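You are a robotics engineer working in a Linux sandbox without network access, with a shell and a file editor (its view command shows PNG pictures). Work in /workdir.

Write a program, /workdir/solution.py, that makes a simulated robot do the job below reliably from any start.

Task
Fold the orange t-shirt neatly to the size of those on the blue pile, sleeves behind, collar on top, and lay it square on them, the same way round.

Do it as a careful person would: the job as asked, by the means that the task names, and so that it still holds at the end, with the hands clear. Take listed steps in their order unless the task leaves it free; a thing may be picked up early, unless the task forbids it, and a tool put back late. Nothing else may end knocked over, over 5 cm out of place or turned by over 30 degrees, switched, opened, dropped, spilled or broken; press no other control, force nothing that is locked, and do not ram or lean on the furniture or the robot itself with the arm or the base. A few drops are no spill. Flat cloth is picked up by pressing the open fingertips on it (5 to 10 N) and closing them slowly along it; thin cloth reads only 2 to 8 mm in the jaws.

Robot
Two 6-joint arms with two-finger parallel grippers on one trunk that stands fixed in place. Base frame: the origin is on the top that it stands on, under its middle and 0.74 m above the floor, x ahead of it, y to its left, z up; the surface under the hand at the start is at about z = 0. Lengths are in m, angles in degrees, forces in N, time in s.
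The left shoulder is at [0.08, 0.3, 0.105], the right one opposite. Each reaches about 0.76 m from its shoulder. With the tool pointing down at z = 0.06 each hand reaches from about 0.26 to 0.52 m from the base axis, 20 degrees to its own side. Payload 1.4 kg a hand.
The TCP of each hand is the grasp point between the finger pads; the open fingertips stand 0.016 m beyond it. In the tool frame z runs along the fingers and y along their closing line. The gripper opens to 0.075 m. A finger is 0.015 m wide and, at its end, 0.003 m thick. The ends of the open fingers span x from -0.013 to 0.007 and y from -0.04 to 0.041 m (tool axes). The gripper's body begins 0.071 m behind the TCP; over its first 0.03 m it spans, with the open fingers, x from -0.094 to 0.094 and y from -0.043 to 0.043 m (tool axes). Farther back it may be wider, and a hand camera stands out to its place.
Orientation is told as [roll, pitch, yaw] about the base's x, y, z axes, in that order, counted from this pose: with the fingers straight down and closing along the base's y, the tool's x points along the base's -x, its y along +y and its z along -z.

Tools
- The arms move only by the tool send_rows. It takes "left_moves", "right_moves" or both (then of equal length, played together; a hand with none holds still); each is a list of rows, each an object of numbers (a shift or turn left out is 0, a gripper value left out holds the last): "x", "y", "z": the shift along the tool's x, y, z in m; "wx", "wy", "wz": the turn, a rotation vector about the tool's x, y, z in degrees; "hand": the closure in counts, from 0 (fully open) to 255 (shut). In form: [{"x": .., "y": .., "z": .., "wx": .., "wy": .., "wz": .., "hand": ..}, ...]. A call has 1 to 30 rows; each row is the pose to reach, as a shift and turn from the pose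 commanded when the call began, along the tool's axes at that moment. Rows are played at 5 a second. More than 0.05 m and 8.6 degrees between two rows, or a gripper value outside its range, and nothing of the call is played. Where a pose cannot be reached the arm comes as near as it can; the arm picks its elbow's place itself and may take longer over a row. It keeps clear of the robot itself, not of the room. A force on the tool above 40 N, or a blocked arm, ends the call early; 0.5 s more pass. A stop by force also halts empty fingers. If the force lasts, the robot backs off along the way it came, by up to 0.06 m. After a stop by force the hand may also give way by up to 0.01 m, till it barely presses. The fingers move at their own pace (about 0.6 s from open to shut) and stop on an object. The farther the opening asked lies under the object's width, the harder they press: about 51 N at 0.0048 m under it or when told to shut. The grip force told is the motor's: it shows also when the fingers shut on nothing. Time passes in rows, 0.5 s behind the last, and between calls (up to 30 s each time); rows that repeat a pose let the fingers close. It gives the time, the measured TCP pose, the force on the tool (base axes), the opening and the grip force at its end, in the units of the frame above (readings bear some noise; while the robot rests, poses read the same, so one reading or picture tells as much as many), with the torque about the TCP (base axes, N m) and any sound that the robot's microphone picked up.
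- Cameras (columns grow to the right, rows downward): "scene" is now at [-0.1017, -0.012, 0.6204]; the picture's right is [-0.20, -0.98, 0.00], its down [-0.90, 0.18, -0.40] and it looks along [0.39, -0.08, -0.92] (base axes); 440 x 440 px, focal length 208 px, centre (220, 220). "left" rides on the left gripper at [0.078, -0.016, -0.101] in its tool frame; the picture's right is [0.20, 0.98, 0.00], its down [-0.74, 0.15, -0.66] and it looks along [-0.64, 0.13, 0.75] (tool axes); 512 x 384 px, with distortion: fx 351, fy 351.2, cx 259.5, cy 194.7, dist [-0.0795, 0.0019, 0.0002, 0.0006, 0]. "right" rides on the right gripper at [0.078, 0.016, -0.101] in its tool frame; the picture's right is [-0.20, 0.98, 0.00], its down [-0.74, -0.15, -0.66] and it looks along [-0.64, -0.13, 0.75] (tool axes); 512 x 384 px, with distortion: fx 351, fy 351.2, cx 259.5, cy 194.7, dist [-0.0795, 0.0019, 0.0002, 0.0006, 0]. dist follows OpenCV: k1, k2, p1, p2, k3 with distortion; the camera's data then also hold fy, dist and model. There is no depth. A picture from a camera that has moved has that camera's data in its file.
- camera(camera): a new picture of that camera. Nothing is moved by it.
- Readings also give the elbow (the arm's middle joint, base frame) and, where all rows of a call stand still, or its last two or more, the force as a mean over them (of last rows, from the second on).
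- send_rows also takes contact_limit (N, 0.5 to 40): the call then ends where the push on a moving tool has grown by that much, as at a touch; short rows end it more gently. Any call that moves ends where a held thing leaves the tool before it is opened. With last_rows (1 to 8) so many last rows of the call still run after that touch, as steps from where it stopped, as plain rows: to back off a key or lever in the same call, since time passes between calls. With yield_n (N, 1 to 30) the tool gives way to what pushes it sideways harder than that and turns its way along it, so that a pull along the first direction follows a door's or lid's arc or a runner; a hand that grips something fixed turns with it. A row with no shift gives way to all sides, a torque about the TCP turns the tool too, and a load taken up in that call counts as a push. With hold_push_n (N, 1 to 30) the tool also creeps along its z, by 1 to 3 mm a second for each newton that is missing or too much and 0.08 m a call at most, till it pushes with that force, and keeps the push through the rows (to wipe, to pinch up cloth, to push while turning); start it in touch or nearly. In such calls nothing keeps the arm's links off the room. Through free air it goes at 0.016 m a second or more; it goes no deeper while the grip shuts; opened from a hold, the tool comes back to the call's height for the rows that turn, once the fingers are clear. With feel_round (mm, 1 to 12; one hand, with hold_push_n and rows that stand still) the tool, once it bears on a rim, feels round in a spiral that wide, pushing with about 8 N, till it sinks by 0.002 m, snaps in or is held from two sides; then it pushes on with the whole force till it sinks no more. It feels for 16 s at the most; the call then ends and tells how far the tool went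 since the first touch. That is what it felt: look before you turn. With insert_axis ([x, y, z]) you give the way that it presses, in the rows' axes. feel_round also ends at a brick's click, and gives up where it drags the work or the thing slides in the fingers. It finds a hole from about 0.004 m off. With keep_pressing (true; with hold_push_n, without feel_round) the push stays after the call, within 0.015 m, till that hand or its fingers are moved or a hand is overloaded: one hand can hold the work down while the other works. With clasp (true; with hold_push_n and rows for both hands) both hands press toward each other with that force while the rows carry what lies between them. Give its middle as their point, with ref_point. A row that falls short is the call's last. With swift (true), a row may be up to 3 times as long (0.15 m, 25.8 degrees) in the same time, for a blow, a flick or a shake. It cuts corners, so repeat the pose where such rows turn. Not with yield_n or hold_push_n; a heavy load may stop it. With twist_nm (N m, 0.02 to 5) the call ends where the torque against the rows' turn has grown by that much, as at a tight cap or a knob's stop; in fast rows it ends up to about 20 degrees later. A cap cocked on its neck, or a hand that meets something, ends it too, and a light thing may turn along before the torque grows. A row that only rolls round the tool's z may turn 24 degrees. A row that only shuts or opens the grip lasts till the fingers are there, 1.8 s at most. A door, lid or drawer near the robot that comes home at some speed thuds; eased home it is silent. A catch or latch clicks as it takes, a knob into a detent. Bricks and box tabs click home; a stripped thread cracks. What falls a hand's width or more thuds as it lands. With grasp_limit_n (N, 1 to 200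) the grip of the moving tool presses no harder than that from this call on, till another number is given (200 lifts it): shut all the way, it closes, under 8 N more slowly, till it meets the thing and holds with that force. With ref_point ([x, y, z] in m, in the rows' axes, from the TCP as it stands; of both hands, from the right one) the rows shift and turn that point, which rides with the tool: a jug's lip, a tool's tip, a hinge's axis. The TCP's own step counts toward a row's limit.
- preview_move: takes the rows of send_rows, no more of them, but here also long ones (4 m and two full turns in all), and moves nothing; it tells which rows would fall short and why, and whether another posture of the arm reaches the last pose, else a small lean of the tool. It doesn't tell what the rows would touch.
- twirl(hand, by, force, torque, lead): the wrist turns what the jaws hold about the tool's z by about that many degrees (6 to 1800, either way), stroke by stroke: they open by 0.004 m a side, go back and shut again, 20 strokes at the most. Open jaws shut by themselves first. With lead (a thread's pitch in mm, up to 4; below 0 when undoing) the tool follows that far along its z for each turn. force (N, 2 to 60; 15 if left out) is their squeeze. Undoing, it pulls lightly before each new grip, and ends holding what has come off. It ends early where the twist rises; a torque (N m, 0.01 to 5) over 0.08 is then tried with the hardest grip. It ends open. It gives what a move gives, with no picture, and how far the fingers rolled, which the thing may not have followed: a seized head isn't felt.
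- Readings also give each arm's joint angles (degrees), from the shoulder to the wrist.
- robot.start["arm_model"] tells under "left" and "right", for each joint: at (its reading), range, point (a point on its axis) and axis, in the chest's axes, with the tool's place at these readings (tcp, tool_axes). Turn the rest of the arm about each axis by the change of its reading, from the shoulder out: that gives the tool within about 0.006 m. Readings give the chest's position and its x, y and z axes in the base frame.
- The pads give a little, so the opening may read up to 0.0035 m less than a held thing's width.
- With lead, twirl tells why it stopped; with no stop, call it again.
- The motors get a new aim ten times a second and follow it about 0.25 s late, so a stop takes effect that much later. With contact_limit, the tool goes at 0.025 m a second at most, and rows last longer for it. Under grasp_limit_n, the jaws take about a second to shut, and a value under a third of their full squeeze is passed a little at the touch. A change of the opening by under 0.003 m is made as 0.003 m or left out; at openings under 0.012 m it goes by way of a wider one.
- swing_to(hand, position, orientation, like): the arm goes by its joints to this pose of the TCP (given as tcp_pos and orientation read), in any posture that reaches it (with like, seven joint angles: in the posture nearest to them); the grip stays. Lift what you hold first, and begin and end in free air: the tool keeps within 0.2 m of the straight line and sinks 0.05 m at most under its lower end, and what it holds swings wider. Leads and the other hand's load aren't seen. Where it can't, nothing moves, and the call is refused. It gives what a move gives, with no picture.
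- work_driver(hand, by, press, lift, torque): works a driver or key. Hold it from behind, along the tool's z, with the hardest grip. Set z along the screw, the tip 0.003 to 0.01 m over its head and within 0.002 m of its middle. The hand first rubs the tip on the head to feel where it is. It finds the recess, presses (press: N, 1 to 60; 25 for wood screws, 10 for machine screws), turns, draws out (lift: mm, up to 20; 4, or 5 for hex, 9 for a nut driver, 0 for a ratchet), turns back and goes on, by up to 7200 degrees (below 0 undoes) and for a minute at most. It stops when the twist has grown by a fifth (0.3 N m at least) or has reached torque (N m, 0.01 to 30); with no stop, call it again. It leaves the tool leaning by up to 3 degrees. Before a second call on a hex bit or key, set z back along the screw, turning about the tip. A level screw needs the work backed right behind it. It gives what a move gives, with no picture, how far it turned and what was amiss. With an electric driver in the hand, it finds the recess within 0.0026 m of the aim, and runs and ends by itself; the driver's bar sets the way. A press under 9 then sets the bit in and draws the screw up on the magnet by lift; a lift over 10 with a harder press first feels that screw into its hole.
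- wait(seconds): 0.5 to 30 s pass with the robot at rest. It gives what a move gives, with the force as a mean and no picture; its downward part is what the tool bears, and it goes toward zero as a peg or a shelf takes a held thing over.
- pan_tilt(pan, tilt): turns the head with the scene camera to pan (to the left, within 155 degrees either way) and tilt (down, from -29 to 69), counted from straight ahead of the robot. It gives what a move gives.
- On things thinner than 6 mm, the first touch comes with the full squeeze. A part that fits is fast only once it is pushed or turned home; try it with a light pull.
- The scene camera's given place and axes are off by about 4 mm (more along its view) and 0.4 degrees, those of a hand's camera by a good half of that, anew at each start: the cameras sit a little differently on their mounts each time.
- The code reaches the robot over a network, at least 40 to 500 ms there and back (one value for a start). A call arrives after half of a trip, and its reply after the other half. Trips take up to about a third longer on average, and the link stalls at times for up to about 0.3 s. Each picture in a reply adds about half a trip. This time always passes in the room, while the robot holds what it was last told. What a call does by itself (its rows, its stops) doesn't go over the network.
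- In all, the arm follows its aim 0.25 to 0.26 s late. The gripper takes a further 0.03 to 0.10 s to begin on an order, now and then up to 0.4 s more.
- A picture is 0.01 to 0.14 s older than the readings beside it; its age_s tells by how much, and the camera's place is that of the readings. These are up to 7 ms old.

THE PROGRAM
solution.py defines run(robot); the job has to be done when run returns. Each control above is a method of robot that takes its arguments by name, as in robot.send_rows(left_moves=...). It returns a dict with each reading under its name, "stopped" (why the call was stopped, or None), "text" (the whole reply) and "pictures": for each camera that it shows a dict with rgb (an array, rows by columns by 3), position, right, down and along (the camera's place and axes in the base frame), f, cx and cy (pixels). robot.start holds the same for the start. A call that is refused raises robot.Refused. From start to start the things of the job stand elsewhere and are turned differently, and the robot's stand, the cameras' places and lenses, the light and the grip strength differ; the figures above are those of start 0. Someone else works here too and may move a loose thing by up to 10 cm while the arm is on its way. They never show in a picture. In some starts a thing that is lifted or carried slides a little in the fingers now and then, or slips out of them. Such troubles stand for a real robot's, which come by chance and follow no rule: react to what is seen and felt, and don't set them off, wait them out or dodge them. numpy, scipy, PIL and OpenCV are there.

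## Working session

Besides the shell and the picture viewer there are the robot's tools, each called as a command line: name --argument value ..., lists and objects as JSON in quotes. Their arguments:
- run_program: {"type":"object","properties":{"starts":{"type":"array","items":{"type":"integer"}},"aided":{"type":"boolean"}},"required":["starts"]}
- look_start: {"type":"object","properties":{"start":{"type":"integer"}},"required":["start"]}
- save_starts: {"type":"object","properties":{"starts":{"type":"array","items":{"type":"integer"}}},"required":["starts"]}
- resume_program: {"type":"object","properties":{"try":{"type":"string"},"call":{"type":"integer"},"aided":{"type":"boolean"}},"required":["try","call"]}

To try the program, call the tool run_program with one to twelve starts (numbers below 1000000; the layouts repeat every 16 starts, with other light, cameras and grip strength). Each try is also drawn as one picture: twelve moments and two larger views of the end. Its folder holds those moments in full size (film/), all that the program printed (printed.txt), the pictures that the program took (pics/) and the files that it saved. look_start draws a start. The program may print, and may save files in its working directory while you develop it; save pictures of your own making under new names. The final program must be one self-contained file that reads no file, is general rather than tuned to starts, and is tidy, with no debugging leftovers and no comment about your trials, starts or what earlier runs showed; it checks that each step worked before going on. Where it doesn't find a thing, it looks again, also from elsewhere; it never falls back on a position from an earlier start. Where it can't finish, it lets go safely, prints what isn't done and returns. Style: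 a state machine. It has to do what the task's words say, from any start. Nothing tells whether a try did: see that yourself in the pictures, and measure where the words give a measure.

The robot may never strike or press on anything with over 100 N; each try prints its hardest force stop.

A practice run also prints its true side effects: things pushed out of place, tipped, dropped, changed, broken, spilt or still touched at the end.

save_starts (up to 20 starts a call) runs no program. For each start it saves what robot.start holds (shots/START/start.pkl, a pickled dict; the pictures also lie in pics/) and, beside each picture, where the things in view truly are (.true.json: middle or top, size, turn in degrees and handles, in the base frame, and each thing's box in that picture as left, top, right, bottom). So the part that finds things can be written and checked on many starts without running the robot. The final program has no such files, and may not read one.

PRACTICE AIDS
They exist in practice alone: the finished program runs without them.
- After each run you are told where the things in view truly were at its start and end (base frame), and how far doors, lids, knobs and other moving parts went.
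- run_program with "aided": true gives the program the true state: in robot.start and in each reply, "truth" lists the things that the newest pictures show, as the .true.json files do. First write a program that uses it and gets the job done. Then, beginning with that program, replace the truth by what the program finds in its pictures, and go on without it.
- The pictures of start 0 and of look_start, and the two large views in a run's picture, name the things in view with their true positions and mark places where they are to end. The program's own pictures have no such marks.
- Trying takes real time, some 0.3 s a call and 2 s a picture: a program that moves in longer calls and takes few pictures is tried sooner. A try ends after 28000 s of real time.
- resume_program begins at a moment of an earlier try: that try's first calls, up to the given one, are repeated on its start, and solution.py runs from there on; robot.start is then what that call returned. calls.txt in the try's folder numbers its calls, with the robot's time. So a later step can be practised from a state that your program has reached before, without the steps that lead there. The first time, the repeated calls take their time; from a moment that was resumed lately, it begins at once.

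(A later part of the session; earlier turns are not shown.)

View /tmp/a.png

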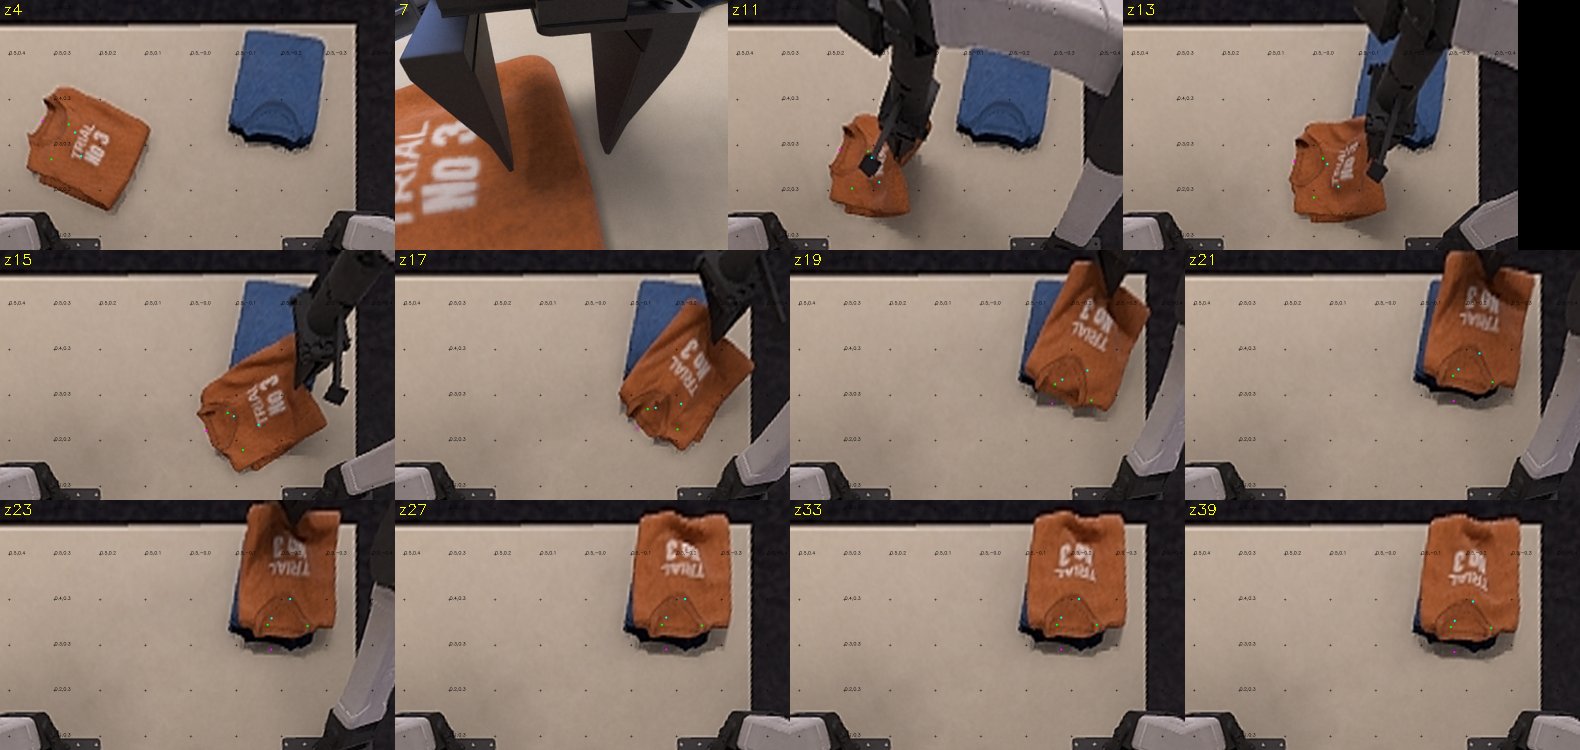

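```bash
cd /workdir; wc -l src/*.py dev/*.py | tail -60; cat src/a_arm.py
```

```text
    23 dev/exp16.py
    21 dev/exp17.py
    20 dev/exp18.py
    21 dev/exp19.py
    27 dev/exp2.py
    22 dev/exp20.py
     9 dev/exp21.py
    21 dev/exp22.py
    20 dev/exp23.py
    23 dev/exp24.py
    23 dev/exp25.py
    23 dev/exp26.py
    13 dev/exp27.py
    24 dev/exp28.py
    17 dev/exp29.py
    26 dev/exp3.py
    14 dev/exp30.py
    16 dev/exp31.py
    33 dev/exp32.py
    18 dev/exp4.py
    10 dev/exp5.py
    16 dev/exp6.py
    20 dev/exp7.py
    16 dev/exp8.py
    22 dev/exp9.py
    35 dev/fake.py
    21 dev/feas.py
    19 dev/feas2.py
    39 dev/fitcol.py
    18 dev/fitcol2.py
    44 dev/fitcol3.py
     8 dev/fk.py
    46 dev/kin.py
    13 dev/lasts.py
    15 dev/layouts.py
    12 dev/ld.py
    45 dev/lib0.py
    14 dev/mont.py
    11 dev/pick.py
    24 dev/pinches.py
    21 dev/probe.py
    14 dev/reachmap.py
    19 dev/sheet.py
    19 dev/show.py
     7 dev/spans.py
    44 dev/t_cal.py
    20 dev/t_corn.py
    15 dev/t_face.py
    17 dev/t_fit.py
    15 dev/t_kin.py
     6 dev/t_pile.py
    17 dev/t_plan.py
    19 dev/t_ref.py
    18 dev/t_tow.py
    18 dev/top.py
    28 dev/tow.py
     5 dev/tr.py
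    11 dev/v_pile.py
    21 dev/zoom.py
  3083 total
import itertools

import cv2
import numpy as np
from scipy import ndimage, optimize
from scipy.spatial.transform import Rotation

# ---------------------------------------------------------------- the arms

SIDES = ("left", "right")
SIGN = {"left": 1, "right": -1}
ARM_BASE = {"left": np.array([0.06, 0.3]), "right": np.array([0.06, -0.3])}
SHOULDER = np.array([0.02, 0.105])          # out from the first axis, and up
UPPER_ARM, FOREARM, FOREARM_BEND = 0.264, 0.2522, np.radians(13.76)
WRIST_LINK = 0.074
TIP_BEYOND_TCP = 0.016
WRIST_TO_TIP = np.array([0.044, 0.0, 0.166 + TIP_BEYOND_TCP])   # tool axes
JOINT_LOW = np.radians([-140, -60, 20, -85, -80, -114])
JOINT_HIGH = np.radians([140, 115, 168, 85, 80, 114])
TOOL_DOWN = np.diag([-1.0, 1.0, -1.0])
TOOL_AHEAD = np.array([[0.0, 0, 1], [0, 1, 0], [-1, 0, 0]])
FULL_OPENING = 0.075
ELBOW_SIDEWAYS = 0.365                      # the elbows may always go this far out
GRIPPER_BALLS = np.array([[0, 0.035, -0.015], [0, -0.035, -0.015], [-0.078, 0.052, -0.073], [-0.078, -0.052, -0.073],
                          [-0.06, 0, -0.1], [-0.01, 0.055, -0.085], [-0.01, -0.055, -0.085], [0.087, -0.02, -0.122],
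                          [-0.045, 0, -0.176]])          # of the left hand; the right one mirrors it
ARM_RADII = np.array([0.018, 0.018, 0.019, 0.019, 0.036, 0.018, 0.018, 0.016, 0.041,    # gripper
                      0.042, 0.049, 0.09, 0.08])                                        # wrist, upper arm
HULL_BALLS = np.array([[0, 0, -0.1], [-0.075, 0.035, -0.1], [-0.075, -0.035, -0.1], [0.08, 0, -0.124], -WRIST_TO_TIP])
HULL_RADII = np.array([0.05, 0.025, 0.025, 0.028, 0.048])                               # housing, camera, wrist
ARM_ROOM = 0.006                            # kept free between the arms
HEAD_POST = np.array([[0.024, 0, 0], [-0.194, 0, 0.5]])
ROW_TURN = np.radians(8.1)
STATION_GAP = 0.05                          # the wrist is checked this often along a path
WRIST_OFFSETS = np.radians(np.stack(np.meshgrid(
    np.arange(-50, 121, 10), np.arange(-45, 46, 15), np.arange(-45, 46, 15)), -1).reshape(-1, 3))


class Trouble(Exception):
    """A step that cannot be carried out as planned."""


def unit(v):
    v = np.asarray(v, float)
    return v / (np.linalg.norm(v, axis=-1, keepdims=True) + 1e-12)


def heading(v):
    return np.arctan2(v[..., 1], v[..., 0])


def direction(angle):
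    return np.stack([np.cos(angle), np.sin(angle)], -1)


def left_of(v):
    return np.asarray(v)[..., ::-1] * [-1, 1]


def at(xy, z):
    return np.insert(np.asarray(xy, float), 2, z, axis=-1)


def turned(axis, angle):
    return Rotation.from_rotvec(unit(axis) * np.asarray(angle, float)[..., None]).as_matrix()


def resampled(values, given, wanted):
    return np.stack([np.interp(wanted, given, column) for column in values.T], -1)


def tool_frame(yaw, tilt):
    """Tool axes with the fingers leaning by tilt toward yaw and closing level, across yaw."""
    angles = np.stack(np.broadcast_arrays(-np.asarray(tilt, float), yaw), -1)
    return Rotation.from_euler("yz", angles).as_matrix() @ TOOL_DOWN


def solve_arm(side, tip, frame):
    """Closed-form inverse kinematics for any number of poses: joints, reachable, elbow, wrist."""
    wrist = tip - frame @ WRIST_TO_TIP
    out = wrist[..., :2] - ARM_BASE[side]
    swing = np.arctan2(out[..., 1], out[..., 0])
    ahead = np.stack([np.cos(swing), np.sin(swing), 0 * swing], -1)
    across = np.stack([-np.sin(swing), np.cos(swing), 0 * swing], -1)
    fingers = frame[..., 2]
    splay = np.arcsin(np.clip((fingers * across).sum(-1), -1, 1))
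    pitch = np.arctan2(fingers[..., 2], (fingers * ahead).sum(-1))
    r = np.linalg.norm(out, axis=-1) - WRIST_LINK * np.cos(pitch) - SHOULDER[0]
    z = wrist[..., 2] - WRIST_LINK * np.sin(pitch) - SHOULDER[1]
    cos_bend = (r * r + z * z - UPPER_ARM ** 2 - FOREARM ** 2) / (2 * UPPER_ARM * FOREARM)
    bend = np.arccos(np.clip(cos_bend, -1, 1))
    upper = np.arctan2(z, r) + np.arctan2(FOREARM * np.sin(bend), UPPER_ARM + FOREARM * np.cos(bend))
    fore = upper - bend - FOREARM_BEND
    below = ahead * np.sin(pitch)[..., None] - np.cos(pitch)[..., None] * [0, 0, 1]
    roll = np.arctan2(-(frame[..., 1] * below).sum(-1), (frame[..., 0] * below).sum(-1))
    joints = np.stack([swing, np.pi / 2 - upper, bend + FOREARM_BEND, fore - pitch, splay, roll], -1)
    elbow = at(ARM_BASE[side], SHOULDER[1]) + ahead * (SHOULDER[0] + UPPER_ARM * np.cos(upper))[..., None]
    elbow[..., 2] += UPPER_ARM * np.sin(upper)
    reachable = ((joints > JOINT_LOW) & (joints < JOINT_HIGH)).all(-1) & (np.abs(cos_bend) < 0.96)
    return joints, reachable, elbow, wrist


def distance_to_segment(points, a, b):
    along, offset = (b - a)[..., None, :], points - a[..., None, :]
    t = np.clip((offset * along).sum(-1) / (along * along).sum(-1), 0, 1)
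    return np.linalg.norm(offset - t[..., None] * along, axis=-1)


def balls_on_hand(tip, frame, centres):
    return tip[..., None, :] + np.swapaxes(frame @ centres.T, -1, -2)


def arm_balls(side, tip, frame):
    joints, _, elbow, wrist = solve_arm(side, tip, frame)
    swing, pitch = joints[..., 0], np.pi / 2 - joints[..., 1:4].sum(-1)
    link = np.stack([np.cos(swing) * np.cos(pitch), np.sin(swing) * np.cos(pitch), np.sin(pitch)], -1)
    back = np.stack([-np.cos(swing) * np.sin(pitch), -np.sin(swing) * np.sin(pitch), np.cos(pitch)], -1)
    upper_arm = elbow + 0.6 * (at(ARM_BASE[side], SHOULDER[1]) - elbow)
    gripper = balls_on_hand(tip, frame, GRIPPER_BALLS * [1, SIGN[side], 1])
    return np.concatenate([gripper, np.stack([wrist + 0.065 * back, wrist - 0.072 * link, elbow, upper_arm], -2)], -2)


def room_between(balls, others):
    """The gap between two arms, each given by its balls."""
    gaps = np.linalg.norm(balls[..., :, None, :] - others[..., None, :, :], axis=-1)
    return (gaps - ARM_RADII[:, None] - ARM_RADII).min((-1, -2))


def room_to_body(side, balls):
    """How far the hand stays from its arm's foot, column and upper arm, and from the head's post."""
    foot, shoulder = at(ARM_BASE[side], 0.016), at(ARM_BASE[side], SHOULDER[1])
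    hand, elbow = balls[..., :9, :], balls[..., 11, :]
    gaps = np.minimum.reduce([distance_to_segment(hand, foot + [-0.011, 0.06, 0], foot + [-0.011, -0.06, 0]) - 0.064,
                              distance_to_segment(hand, foot, shoulder) - 0.057,
                              distance_to_segment(hand, shoulder, elbow) - 0.052,
                              distance_to_segment(hand, *HEAD_POST) - 0.039])
    wrist = distance_to_segment(balls[..., 9:11, :], *HEAD_POST) - 0.039
    return (np.concatenate([gaps, wrist], -1) - ARM_RADII[:11]).min(-1)


class Oblong:
    """A rectangle on the table; axis points along its length."""

    def __init__(self, centre, axis, length, width):
        self.centre, self.axis, self.length, self.width = np.asarray(centre, float), unit(axis), length, width

    def point(self, along, across):
        return self.centre + along * self.axis + across * left_of(self.axis)

    def distance(self, xy):
        """Distance from its border, negative inside."""
        beyond = np.abs((xy - self.centre) @ np.c_[self.axis, left_of(self.axis)]) - [self.length / 2, self.width / 2]
        return np.linalg.norm(np.maximum(beyond, 0), axis=-1) + np.minimum(beyond.max(-1), 0)


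class Table:
    """What stands round the hands: the top with its edges, the room at the sides, and the pile."""

    def __init__(self):
        self.far, self.edge, self.room = 0.5, dict.fromkeys(SIDES, 0.4), dict.fromkeys(SIDES, 0.42)
        self.pile, self.pile_top = None, 0.042

    def usable(self, side, tip, frame):
        _, reachable, elbow, _ = solve_arm(side, tip, frame)
        hull = balls_on_hand(tip, frame, HULL_BALLS)
        gaps = [hull[..., 2], self.room["left"] - hull[..., 1], self.room["right"] + hull[..., 1]]
        if self.pile is not None:
            gaps.append(np.hypot(np.maximum(self.pile.distance(hull[..., :2]), 0),
                                 np.maximum(hull[..., 2] - self.pile_top, 0)) - 0.008)
        clear = (np.min(gaps, 0) - HULL_RADII).min(-1) > 0.006
        clear &= SIGN[side] * elbow[..., 1] < max(ELBOW_SIDEWAYS, self.room[side] - 0.06)
        return reachable & clear & (room_to_body(side, arm_balls(side, tip, frame)) > 0.015)


def wrist_angles(side, tip, frame):
    """Pitch in the arm's plane, splay out of it and roll, the last two kept within their ranges."""
    joints = solve_arm(side, tip, frame)[0]
    pitch = np.pi / 2 - joints[1] - joints[2] - joints[3]
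    return np.r_[pitch, np.clip(joints[4:], JOINT_LOW[4:] + 1e-3, JOINT_HIGH[4:] - 1e-3)]


def wrist_frame(side, tip, angles):
    local = Rotation.from_euler("YZX", angles.reshape(-1, 3) * [-1, 1, 1]).as_matrix() @ TOOL_AHEAD
    local = local.reshape(*angles.shape, 3)
    out = tip[..., :2] - ARM_BASE[side]
    aside = np.clip((local @ WRIST_TO_TIP)[..., 1] / np.linalg.norm(out, axis=-1), -1, 1)
    swing = np.arctan2(out[..., 1], out[..., 0]) - np.arcsin(aside)
    return Rotation.from_euler("z", swing.reshape(-1, 1)).as_matrix().reshape(local.shape) @ local


def eased_wrist(table, side, tips, wanted, others):
    """Wrist angles along a path that keep it in reach and clear, as near to the wanted ones as may be."""
    angles = wanted[1:, None] + WRIST_OFFSETS
    spots = np.broadcast_to(tips[1:, None], angles.shape)
    frames = wrist_frame(side, spots, angles)
    usable = table.usable(side, spots, frames)
    offsets, totals, trail = np.zeros((1, 3)), np.zeros(1), []
    for k, good in enumerate(usable):
        if not good.any():
            raise Trouble(f"the {side} hand cannot reach {tips[k + 1].round(3)}")
        options = WRIST_OFFSETS[good]
        cost = (options ** 2).sum(-1) * (10 if tips[k + 1, 2] < 0.03 else 1)
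        if others is not None:
            room = room_between(arm_balls(side, spots[k, good], frames[k, good]), others[k + 1])
            cost = cost + 400 * np.maximum(0, ARM_ROOM + 0.012 - room)
        best = cost.argsort()[:150]
        steps = totals[:, None] + 4 * ((offsets[:, None] - options[best]) ** 2).sum(-1)
        offsets, totals = options[best], steps.min(0) + cost[best]
        trail.append((offsets, steps.argmin(0)))
    eased, choice = wanted.copy(), totals.argmin()
    for k in range(len(trail), 0, -1):
        eased[k] += trail[k - 1][0][choice]
        choice = trail[k - 1][1][choice]
    return eased


def other(side):
    return SIDES[1 - SIDES.index(side)]


class Hands:
    """Moves the fingertips along paths in the base frame and keeps track of the commanded poses."""

    def __init__(self, robot, table):
        self.robot, self.table = robot, table
        self.reading = robot.start
        self.aim = {side: self.measured(side) for side in SIDES}
        self.opening = dict.fromkeys(SIDES, FULL_OPENING)
        self.adrift = set(SIDES)            # hands whose aims are taken from readings, so some millimetres off

    def measured(self, side):
        frame = Rotation.from_euler("xyz", self.reading[side + "_orientation"], degrees=True).as_matrix() @ TOOL_DOWN
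        return np.array(self.reading[side + "_tcp_pos"]) + TIP_BEYOND_TCP * frame[:, 2], frame

    def tip(self, side):
        return self.aim[side][0].copy()

    def lag(self, side):
        return self.aim[side][0] - self.measured(side)[0]

    def width(self, side):
        return self.reading[side + "_gripper_width"]

    def holds(self, side):
        return self.opening[side] == 0 and self.width(side) > 0.0004

    def picture(self, camera):
        return self.robot.camera(camera=camera)["pictures"][camera]

    def swing(self, side, tip, frame):
        angles = Rotation.from_matrix(frame @ TOOL_DOWN).as_euler("xyz", degrees=True)
        tcp = tip - TIP_BEYOND_TCP * frame[:, 2]
        self.reading = self.robot.swing_to(hand=side, position=tcp.tolist(), orientation=angles.tolist())
        self.aim[side] = (tip, frame)
        self.adrift.discard(side)

    def plan(self, paths, step=0.045, swift=False):
        """Rows for paths: per hand, equally many waypoints (tip, frame or None, opening or None)."""
        states = {side: self._states(side, path) for side, path in paths.items()}
        lengths = np.max([np.linalg.norm(np.diff(state[:, :3], axis=0), axis=1) for state in states.values()], 0)
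        corners = np.r_[0, np.cumsum(np.ceil(lengths / STATION_GAP + 1e-6))].astype(int)
        states = {side: resampled(state, corners, np.arange(corners[-1] + 1)) for side, state in states.items()}
        self._ease(states)
        fine = np.linspace(0, corners[-1], 8 * corners[-1] + 1)
        sizes = np.max([self._row_sizes(side, resampled(state, np.arange(len(state)), fine), step, swift)
                        for side, state in states.items()], 0)
        progress = np.r_[0, np.cumsum(sizes + 1e-6)]
        marks = [np.linspace(a, b, int(b - a + 0.999) + 1 + (b - a < 1e-3))[1:]
                 for a, b in zip(progress[8 * corners[:-1]], progress[8 * corners[1:]])]
        times = np.interp(np.concatenate(marks), progress, fine)
        states = {side: resampled(state, np.arange(len(state)), times) for side, state in states.items()}
        if self._room(states).min() < min(ARM_ROOM, self._room({}).min() - 0.002):
            raise Trouble("the arms would come too near each other")
        return {side: list(zip(*self._poses(side, state), state[:, 6])) for side, state in states.items()}

    def _states(self, side, path):
        """Tip, wrist angles and opening: as they are now, then at each waypoint."""
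        (tip, frame), opening = self.aim[side], self.opening[side]
        states = [np.r_[tip, wrist_angles(side, tip, frame), opening]]
        for tip, new_frame, new_opening in path:
            frame = frame if new_frame is None else new_frame
            opening = opening if new_opening is None else new_opening
            states.append(np.r_[tip, wrist_angles(side, np.asarray(tip, float), frame), opening])
        return np.array(states)

    @staticmethod
    def _poses(side, state):
        return state[:, :3], wrist_frame(side, state[:, :3], state[:, 3:6])

    def _balls(self, side, states):
        return arm_balls(side, *(self._poses(side, states[side]) if side in states else self.aim[side]))

    def _room(self, states):
        return room_between(*(self._balls(side, states) for side in SIDES))

    def _ease(self, states):
        """Turns the wrists away from what was asked where the reach or the other arm needs it."""
        wanted = {side: state[:, 3:6].copy() for side, state in states.items()}
        for side, state in states.items():
            if not self.table.usable(side, *self._poses(side, state[1:])).all():
                state[:, 3:6] = eased_wrist(self.table, side, state[:, :3], wanted[side], None)
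        for side in 2 * list(states):
            if self._room(states)[1:].min() > ARM_ROOM + 0.004:
                return
            others = np.broadcast_to(self._balls(other(side), states), (len(states[side]), len(ARM_RADII), 3))
            states[side][:, 3:6] = eased_wrist(self.table, side, states[side][:, :3], wanted[side], others)

    def _row_sizes(self, side, state, step, swift):
        tips, frames = self._poses(side, state)
        shifts = np.linalg.norm(np.diff(tips - TIP_BEYOND_TCP * frames[:, :, 2], axis=0), axis=1)
        turns = Rotation.from_matrix(np.swapaxes(frames[:-1], 1, 2) @ frames[1:]).magnitude()
        return np.maximum(shifts / step, turns / (3 * ROW_TURN if swift else ROW_TURN))

    def follow(self, paths, step=0.045, swift=False):
        self.play(self.plan(paths, step, swift), swift)

    def play(self, rows, swift=False):
        for first in range(0, len(next(iter(rows.values()))), 30):
            call = {"swift": True} if swift else {}
            for side, part in rows.items():
                part = part[first:first + 30]
                call[side + "_moves"] = [self._row(side, *pose) for pose in part]
                self.aim[side], self.opening[side] = part[-1][:2], part[-1][2]
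            self.reading = self.robot.send_rows(**call)
            astray = max(np.linalg.norm(self.lag(side)) for side in rows) > 0.05
            if self.reading["stopped"] or astray or "out of reach" in self.reading["text"]:
                self.adrift.update(rows)
                self.aim.update({side: self.measured(side) for side in rows})
                raise Trouble(f"a move ended early: {self.reading['stopped'] or 'it fell short'}")

    def _row(self, side, tip, frame, opening):
        tip0, frame0 = self.aim[side]
        shift = frame0.T @ (tip - tip0 - TIP_BEYOND_TCP * (frame - frame0)[:, 2])
        turn = Rotation.from_matrix(frame0.T @ frame).as_rotvec(degrees=True)
        values = [*shift, *turn, np.clip(255 * (1 - opening / FULL_OPENING), 0, 255)]
        return dict(zip(("x", "y", "z", "wx", "wy", "wz", "hand"), map(float, values)))
```

```bash
cd /workdir; cat src/b_see.py src/c_things.py
```

```text
# ---------------------------------------------------------------- seeing

CELL = 0.002                                # the top view's grid
MAP_X, MAP_Y = 0.8, 0.6                     # its far and left borders
MAP_SHAPE = (420, 600)
FINGER_HULL = np.array([[x, y, z] for z, xs, ys in ((0.0, (-0.004, 0.004), (-0.001, 0.004)),
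                                                    (-0.075, (-0.02, 0.02), (-0.001, 0.026)))
                        for x in xs for y in ys])


def to_cell(xy):
    """Column and row of the top view."""
    xy = np.asarray(xy, float)
    return np.stack([MAP_Y - xy[..., 1], MAP_X - xy[..., 0]], -1) / CELL


def from_cell(cell):
    cell = np.asarray(cell, float)
    return np.stack([MAP_X - cell[..., 1] * CELL, MAP_Y - cell[..., 0] * CELL], -1)


MAP_XY = from_cell(np.stack(np.meshgrid(np.arange(MAP_SHAPE[1]), np.arange(MAP_SHAPE[0])), -1))


def project(picture, points):
    ray = points - picture["position"]
    depth = np.maximum(ray @ picture["along"], 1e-3)
    x, y = ray @ picture["right"] / depth, ray @ picture["down"] / depth
    if "dist" in picture:
        r2 = np.minimum(x * x + y * y, 2.0)
        bulge = 1 + picture["dist"][0] * r2 + picture["dist"][1] * r2 * r2
        x, y = x * bulge, y * bulge
    return np.stack([picture["cx"] + picture["f"] * x, picture["cy"] + picture.get("fy", picture["f"]) * y], -1)


def top_view(picture, height):
    """The picture as a map of the level plane at that height."""
    pixels = project(picture, np.dstack([MAP_XY, np.full(MAP_SHAPE, height)])) - 0.5
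    return cv2.remap(np.ascontiguousarray(picture["rgb"]), pixels.astype(np.float32), None, cv2.INTER_CUBIC)


def disc(radius):
    return cv2.getStructuringElement(cv2.MORPH_ELLIPSE, (2 * radius + 1, 2 * radius + 1))


def largest_patch(mask):
    count, labels, stats, _ = cv2.connectedComponentsWithStats(mask.astype(np.uint8))
    if count < 2:
        return np.zeros(mask.shape, bool)
    return labels == 1 + stats[1:, cv2.CC_STAT_AREA].argmax()


def is_orange(view):
    r, g, b = np.moveaxis(view.astype(np.float32), -1, 0)
    return (r - b > 0.42 * r) & (r - g > 0.27 * r) & (r > 35)


def is_blue(view):
    r, g, b = np.moveaxis(view.astype(np.float32), -1, 0)
    return (b - r > 0.4 * b) & (b > 50)


def orange_patch(view):
    closed = cv2.morphologyEx(is_orange(view).astype(np.uint8), cv2.MORPH_CLOSE, disc(2))
    return ndimage.binary_fill_holes(largest_patch(closed))


def blue_patch(view):
    opened = cv2.morphologyEx(is_blue(view).astype(np.uint8), cv2.MORPH_OPEN, disc(2))
    return ndimage.binary_fill_holes(largest_patch(opened))


def finger_pixels(picture, tip, frame, opening):
    """Where the hand's own fingers cover its picture."""
    covered = np.zeros(picture["rgb"].shape[:2], np.uint8)
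    for sign in (-1, 1):
        corners = FINGER_HULL * [1, sign, 1] + [0, sign * opening / 2, 0]
        outline = cv2.convexHull(project(picture, tip + corners @ frame.T).astype(np.int32))
        cv2.fillConvexPoly(covered, outline, 1)
    return cv2.dilate(covered, disc(5)) > 0


def seen_shift(picture, hidden, coloured, patch, height, spot):
    """How far from its place in the patch a hand's camera sees the outline round this spot, and how well it fits."""
    signs = np.where(coloured(picture["rgb"]), 1.0, -1.0) * ~hidden
    seen = top_view({**picture, "rgb": signs.astype(np.float32)}, height)
    seen *= np.exp(-((MAP_XY - spot) ** 2).sum(-1) / (2 * 0.04 ** 2))
    search, reach = 16, 45
    centre = tuple(np.round(to_cell(spot)).astype(float))
    window = cv2.getRectSubPix(seen, (2 * reach + 1,) * 2, centre)
    outline = cv2.getRectSubPix(np.where(patch, 1, -1).astype(np.float32), (2 * (reach + search) + 1,) * 2, centre)
    cells = np.stack(np.meshgrid(*[np.arange(-search, search + 1)] * 2), -1)
    score = cv2.matchTemplate(outline, window, cv2.TM_CCORR) - 0.35 * (cells ** 2).sum(-1)
    return CELL * cells.reshape(-1, 2)[score.argmax()][::-1], score.max() / (np.abs(window).sum() + 1e-6)


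def sample(grid, xy):
    cell = np.round(to_cell(xy)).astype(int)
    return grid[cell[..., 1].clip(0, MAP_SHAPE[0] - 1), cell[..., 0].clip(0, MAP_SHAPE[1] - 1)]


def signed_distance(mask):
    """Distance to the mask's border in m, positive inside."""
    inside = cv2.distanceTransform(mask.astype(np.uint8), cv2.DIST_L2, 5)
    outside = cv2.distanceTransform((~mask).astype(np.uint8), cv2.DIST_L2, 5)
    return (inside - outside + np.where(mask, -0.5, 0.5)) * CELL


# ---------------------------------------------------------------- the things on the table

# Half the outline of a t-shirt lying flat: u to the wearer's left, v from the neck's tips toward the hem.
HALF_SHIRT = np.array([[0.0, 0.012], [0.035, 0.009], [0.055, 0.0], [0.075, 0.015], [0.135, 0.041], [0.19, 0.07],
                       [0.25, 0.108], [0.196, 0.18], [0.16, 0.168], [0.16, 0.425]])
SHIRT_OUTLINE = np.vstack([HALF_SHIRT, HALF_SHIRT[:0:-1] * [-1, 1]])
SHIRT_LENGTH, SHIRT_MIDDLE = 0.425, np.array([0.0, 0.2])
CLOTH_TOP = 0.006


def points_along(polygon, gap):
    ring = np.vstack([polygon, polygon[:1]])
    way = np.r_[0, np.cumsum(np.linalg.norm(np.diff(ring, axis=0), axis=1))]
    return resampled(ring, way, np.arange(0, way[-1], gap))


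def filled(polygon):
    return cv2.fillPoly(np.zeros(MAP_SHAPE, np.uint8), [np.round(8 * to_cell(polygon)).astype(np.int32)], 1, shift=3) > 0


def outline_of(patch):
    contours = cv2.findContours(patch.astype(np.uint8), cv2.RETR_EXTERNAL, cv2.CHAIN_APPROX_NONE)[0]
    return from_cell(max(contours, key=len)[:, 0])


SHIRT_RIM = points_along(SHIRT_OUTLINE, 0.008)


def measure_table(table, picture):
    """Finds how far the robot's own top goes, and whether there is open floor beside it."""
    view = cv2.blur(top_view(picture, 0.0), (3, 3))
    bare = ~cv2.dilate((is_orange(view) | is_blue(view)).astype(np.uint8), disc(5)).astype(bool)
    x, y = MAP_XY[:, 0, 0], MAP_XY[0, :, 1]
    middle = np.abs(y) < 0.25
    colour = np.log(view + 1.0)
    colour -= np.median(colour[bare & middle & ((x > 0.12) & (x < 0.4))[:, None]], axis=0)
    bright = colour[..., 1] > -0.6
    alike = bright & (np.abs(colour[..., 0] - colour[..., 2]) < 0.075)
    ahead = (alike | ~bare)[:, middle].mean(1) > 0.3
    table.far = x[~ahead & (x > 0.3)].min(initial=0.7)
    rows = (x > 0.15) & (x < table.far)
    aside = (alike | ~bare)[rows].mean(0) > 0.4
    for side, sign in SIGN.items():
        table.edge[side] = np.abs(y[~aside & (sign * y > 0.25)]).min(initial=0.5)
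        floor = bright[rows][:, np.abs(sign * y - table.edge[side] - 0.05) < 0.03].mean() < 0.3
        table.room[side] = table.edge[side] + (0.09 if floor else -0.01)


def enclosing_oblong(points, toward):
    """The tightest rectangle round most of the points, its axis the nearest to toward."""
    axes = direction(heading(np.asarray(toward)) + np.radians(np.arange(-45, 45, 0.5)))
    spans = [np.percentile(points @ way.T, [1.5, 98.5], axis=0) for way in (axes, left_of(axes))]
    best = ndimage.gaussian_filter1d(np.ptp(spans[0], axis=0) * np.ptp(spans[1], axis=0), 3, mode="wrap").argmin()
    (along, across), axis = (span[:, best] for span in spans), axes[best]
    return Oblong(along.mean() * axis + across.mean() * left_of(axis), axis, np.ptp(along) / 0.97, np.ptp(across) / 0.97)


def find_pile(picture, top):
    """The blue pile, its axis pointing to the collar; None where it isn't seen."""
    view = top_view(picture, top)
    footprint = blue_patch(view) & blue_patch(top_view(picture, top / 3))
    if footprint.sum() * CELL ** 2 < 0.02:
        return None
    pile = enclosing_oblong(MAP_XY[footprint][::3], [1, 0])
    if pile.width > pile.length:
        pile = Oblong(pile.centre, left_of(pile.axis), pile.width, pile.length)
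    shade = np.log(view[..., 2] + 1.0)
    seams = np.maximum(cv2.GaussianBlur(shade, (0, 0), 3) - cv2.GaussianBlur(shade, (0, 0), 1), 0) ** 2
    along, across = np.moveaxis((MAP_XY - pile.centre) @ np.c_[pile.axis, left_of(pile.axis)], -1, 0)
    inner = (signed_distance(footprint) > 0.016) & (np.abs(across) < 0.055)
    marks = [seams[inner & (np.abs(sign * along - 0.27 * pile.length) < 0.025)].mean() for sign in (1, -1)]
    axis = pile.axis * np.sign(marks[0] - marks[1])
    pile = Oblong(pile.centre + 0.004 * axis, axis, pile.length + 0.028, pile.width + 0.017)    # with neck and rounding
    pile.marks = marks
    return pile


def corners_of(patch):
    """The patch's protruding corners: where each is, the way into the cloth, and how sharp it is (0 to 1)."""
    outline, weights = outline_of(patch), disc(18) / disc(18).sum()
    cover = cv2.filter2D(patch.astype(np.float32), -1, weights)
    centres = cv2.filter2D(MAP_XY * patch[..., None], -1, weights)
    share = ndimage.gaussian_filter1d(sample(cover, outline), 2, mode="wrap")
    tips = (share == ndimage.minimum_filter1d(share, 41, mode="wrap")) & (share < 0.47)
    return [(tip, unit(sample(centres, tip) / sample(cover, tip) - tip), np.clip((0.47 - part) / 0.2, 0, 1))
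            for tip, part in zip(outline[tips], share[tips])]


def print_shows(view, patch):
    """Whether the pale print on the shirt's chest is to be seen."""
    red, blue = view[..., 0] + 1.0, view[..., 2]
    whole = cv2.morphologyEx(patch.astype(np.uint8), cv2.MORPH_CLOSE, disc(6)) > 0
    pale = (1 - blue / red < 0.6 * np.median((1 - blue / red)[patch])) & (red > 0.9 * np.median(red[patch]))
    return (pale & (signed_distance(whole) > 0.005)).sum() * CELL ** 2 > 0.0002


class Shirt:
    """The flat shirt's outline laid over the cloth in a top view, so that as much of their borders agree as can."""

    def __init__(self, view, expected=None, face_up=None):
        self.patch = orange_patch(view)
        self.depth = signed_distance(self.patch)
        fits = [self._refined(*guess) for guess in self._guesses(expected)]
        self.score, self.neck, self.down = max(fits, key=lambda fit: fit[0])
        self.face_up = print_shows(view, self.patch) if face_up is None else face_up
        self.across = left_of(self.down) * (1 if self.face_up else -1)

    def point(self, uv):
        return self.neck + np.asarray(uv) @ [self.across, self.down]

    def own(self, xy):
        return (xy - self.neck) @ np.c_[self.across, self.down]

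    def shows(self, uv, radius):
        """The share of the outline round this point that is seen as the cloth's border."""
        near = SHIRT_RIM[np.linalg.norm(SHIRT_RIM - uv, axis=1) < radius]
        return (np.abs(sample(self.depth, self.point(near))) < 0.011).mean()

    def _guesses(self, expected):
        coarse, half = 3 * CELL, 52
        cloth = cv2.resize(self.patch.astype(np.float32), None, fx=1 / 3, fy=1 / 3, interpolation=cv2.INTER_AREA)
        cloth = np.pad(cloth, half)
        offsets = -coarse * np.stack(np.meshgrid(*[np.arange(-half, half + 1)] * 2, indexing="ij"), -1)
        found = []
        angles = np.radians(np.arange(0, 360, 4)) if expected is None else heading(expected) + np.radians(np.arange(-15, 16, 3))
        for down in direction(angles):
            weights = shirt_weights(offsets @ np.c_[left_of(down), down] + SHIRT_MIDDLE)
            _, score, _, cell = cv2.minMaxLoc(cv2.matchTemplate(cloth, weights.astype(np.float32), cv2.TM_CCORR))
            found.append((score, from_cell(3 * np.array(cell) + 1) - SHIRT_MIDDLE[1] * down, heading(down)))
        scores = np.array([guess[0] for guess in found])
        peaks = np.flatnonzero(scores == ndimage.maximum_filter1d(scores, 7, mode="wrap"))
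        return [found[k][1:] for k in peaks[np.argsort(-scores[peaks])[:3]]]

    def _refined(self, neck, angle):
        cloth = MAP_XY[::2, ::2][self.patch[::2, ::2]]

        def misfit(change):
            down = direction(angle + 5 * change[2])
            return -shirt_weights((cloth - neck - change[:2]) @ np.c_[left_of(down), down]).sum() * (2 * CELL) ** 2

        best = optimize.minimize(misfit, np.zeros(3), method="Nelder-Mead", options={
            "initial_simplex": 0.005 * np.vstack([np.zeros(3), np.eye(3)]), "xatol": 3e-4, "fatol": 1e-3})
        return -best.fun, neck + best.x[:2], direction(angle + 5 * best.x[2])


def weights_by_depth(depth, blur=0.009):
    """Cloth counts just inside the outline and against outside it: summed up, the metres of border that agree."""
    return depth / blur ** 2 * np.exp(-0.5 * (depth / blur) ** 2) - 40 * np.clip(-depth / 0.02 - 0.5, 0, 1)


SHIRT_WEIGHTS = weights_by_depth(signed_distance(filled(SHIRT_OUTLINE + [0.4, -0.2])))


def shirt_weights(uv):
    cells = to_cell(uv + [0.4, -0.2])
    return ndimage.map_coordinates(SHIRT_WEIGHTS, [cells[..., 1], cells[..., 0]], order=1, mode="nearest")
```

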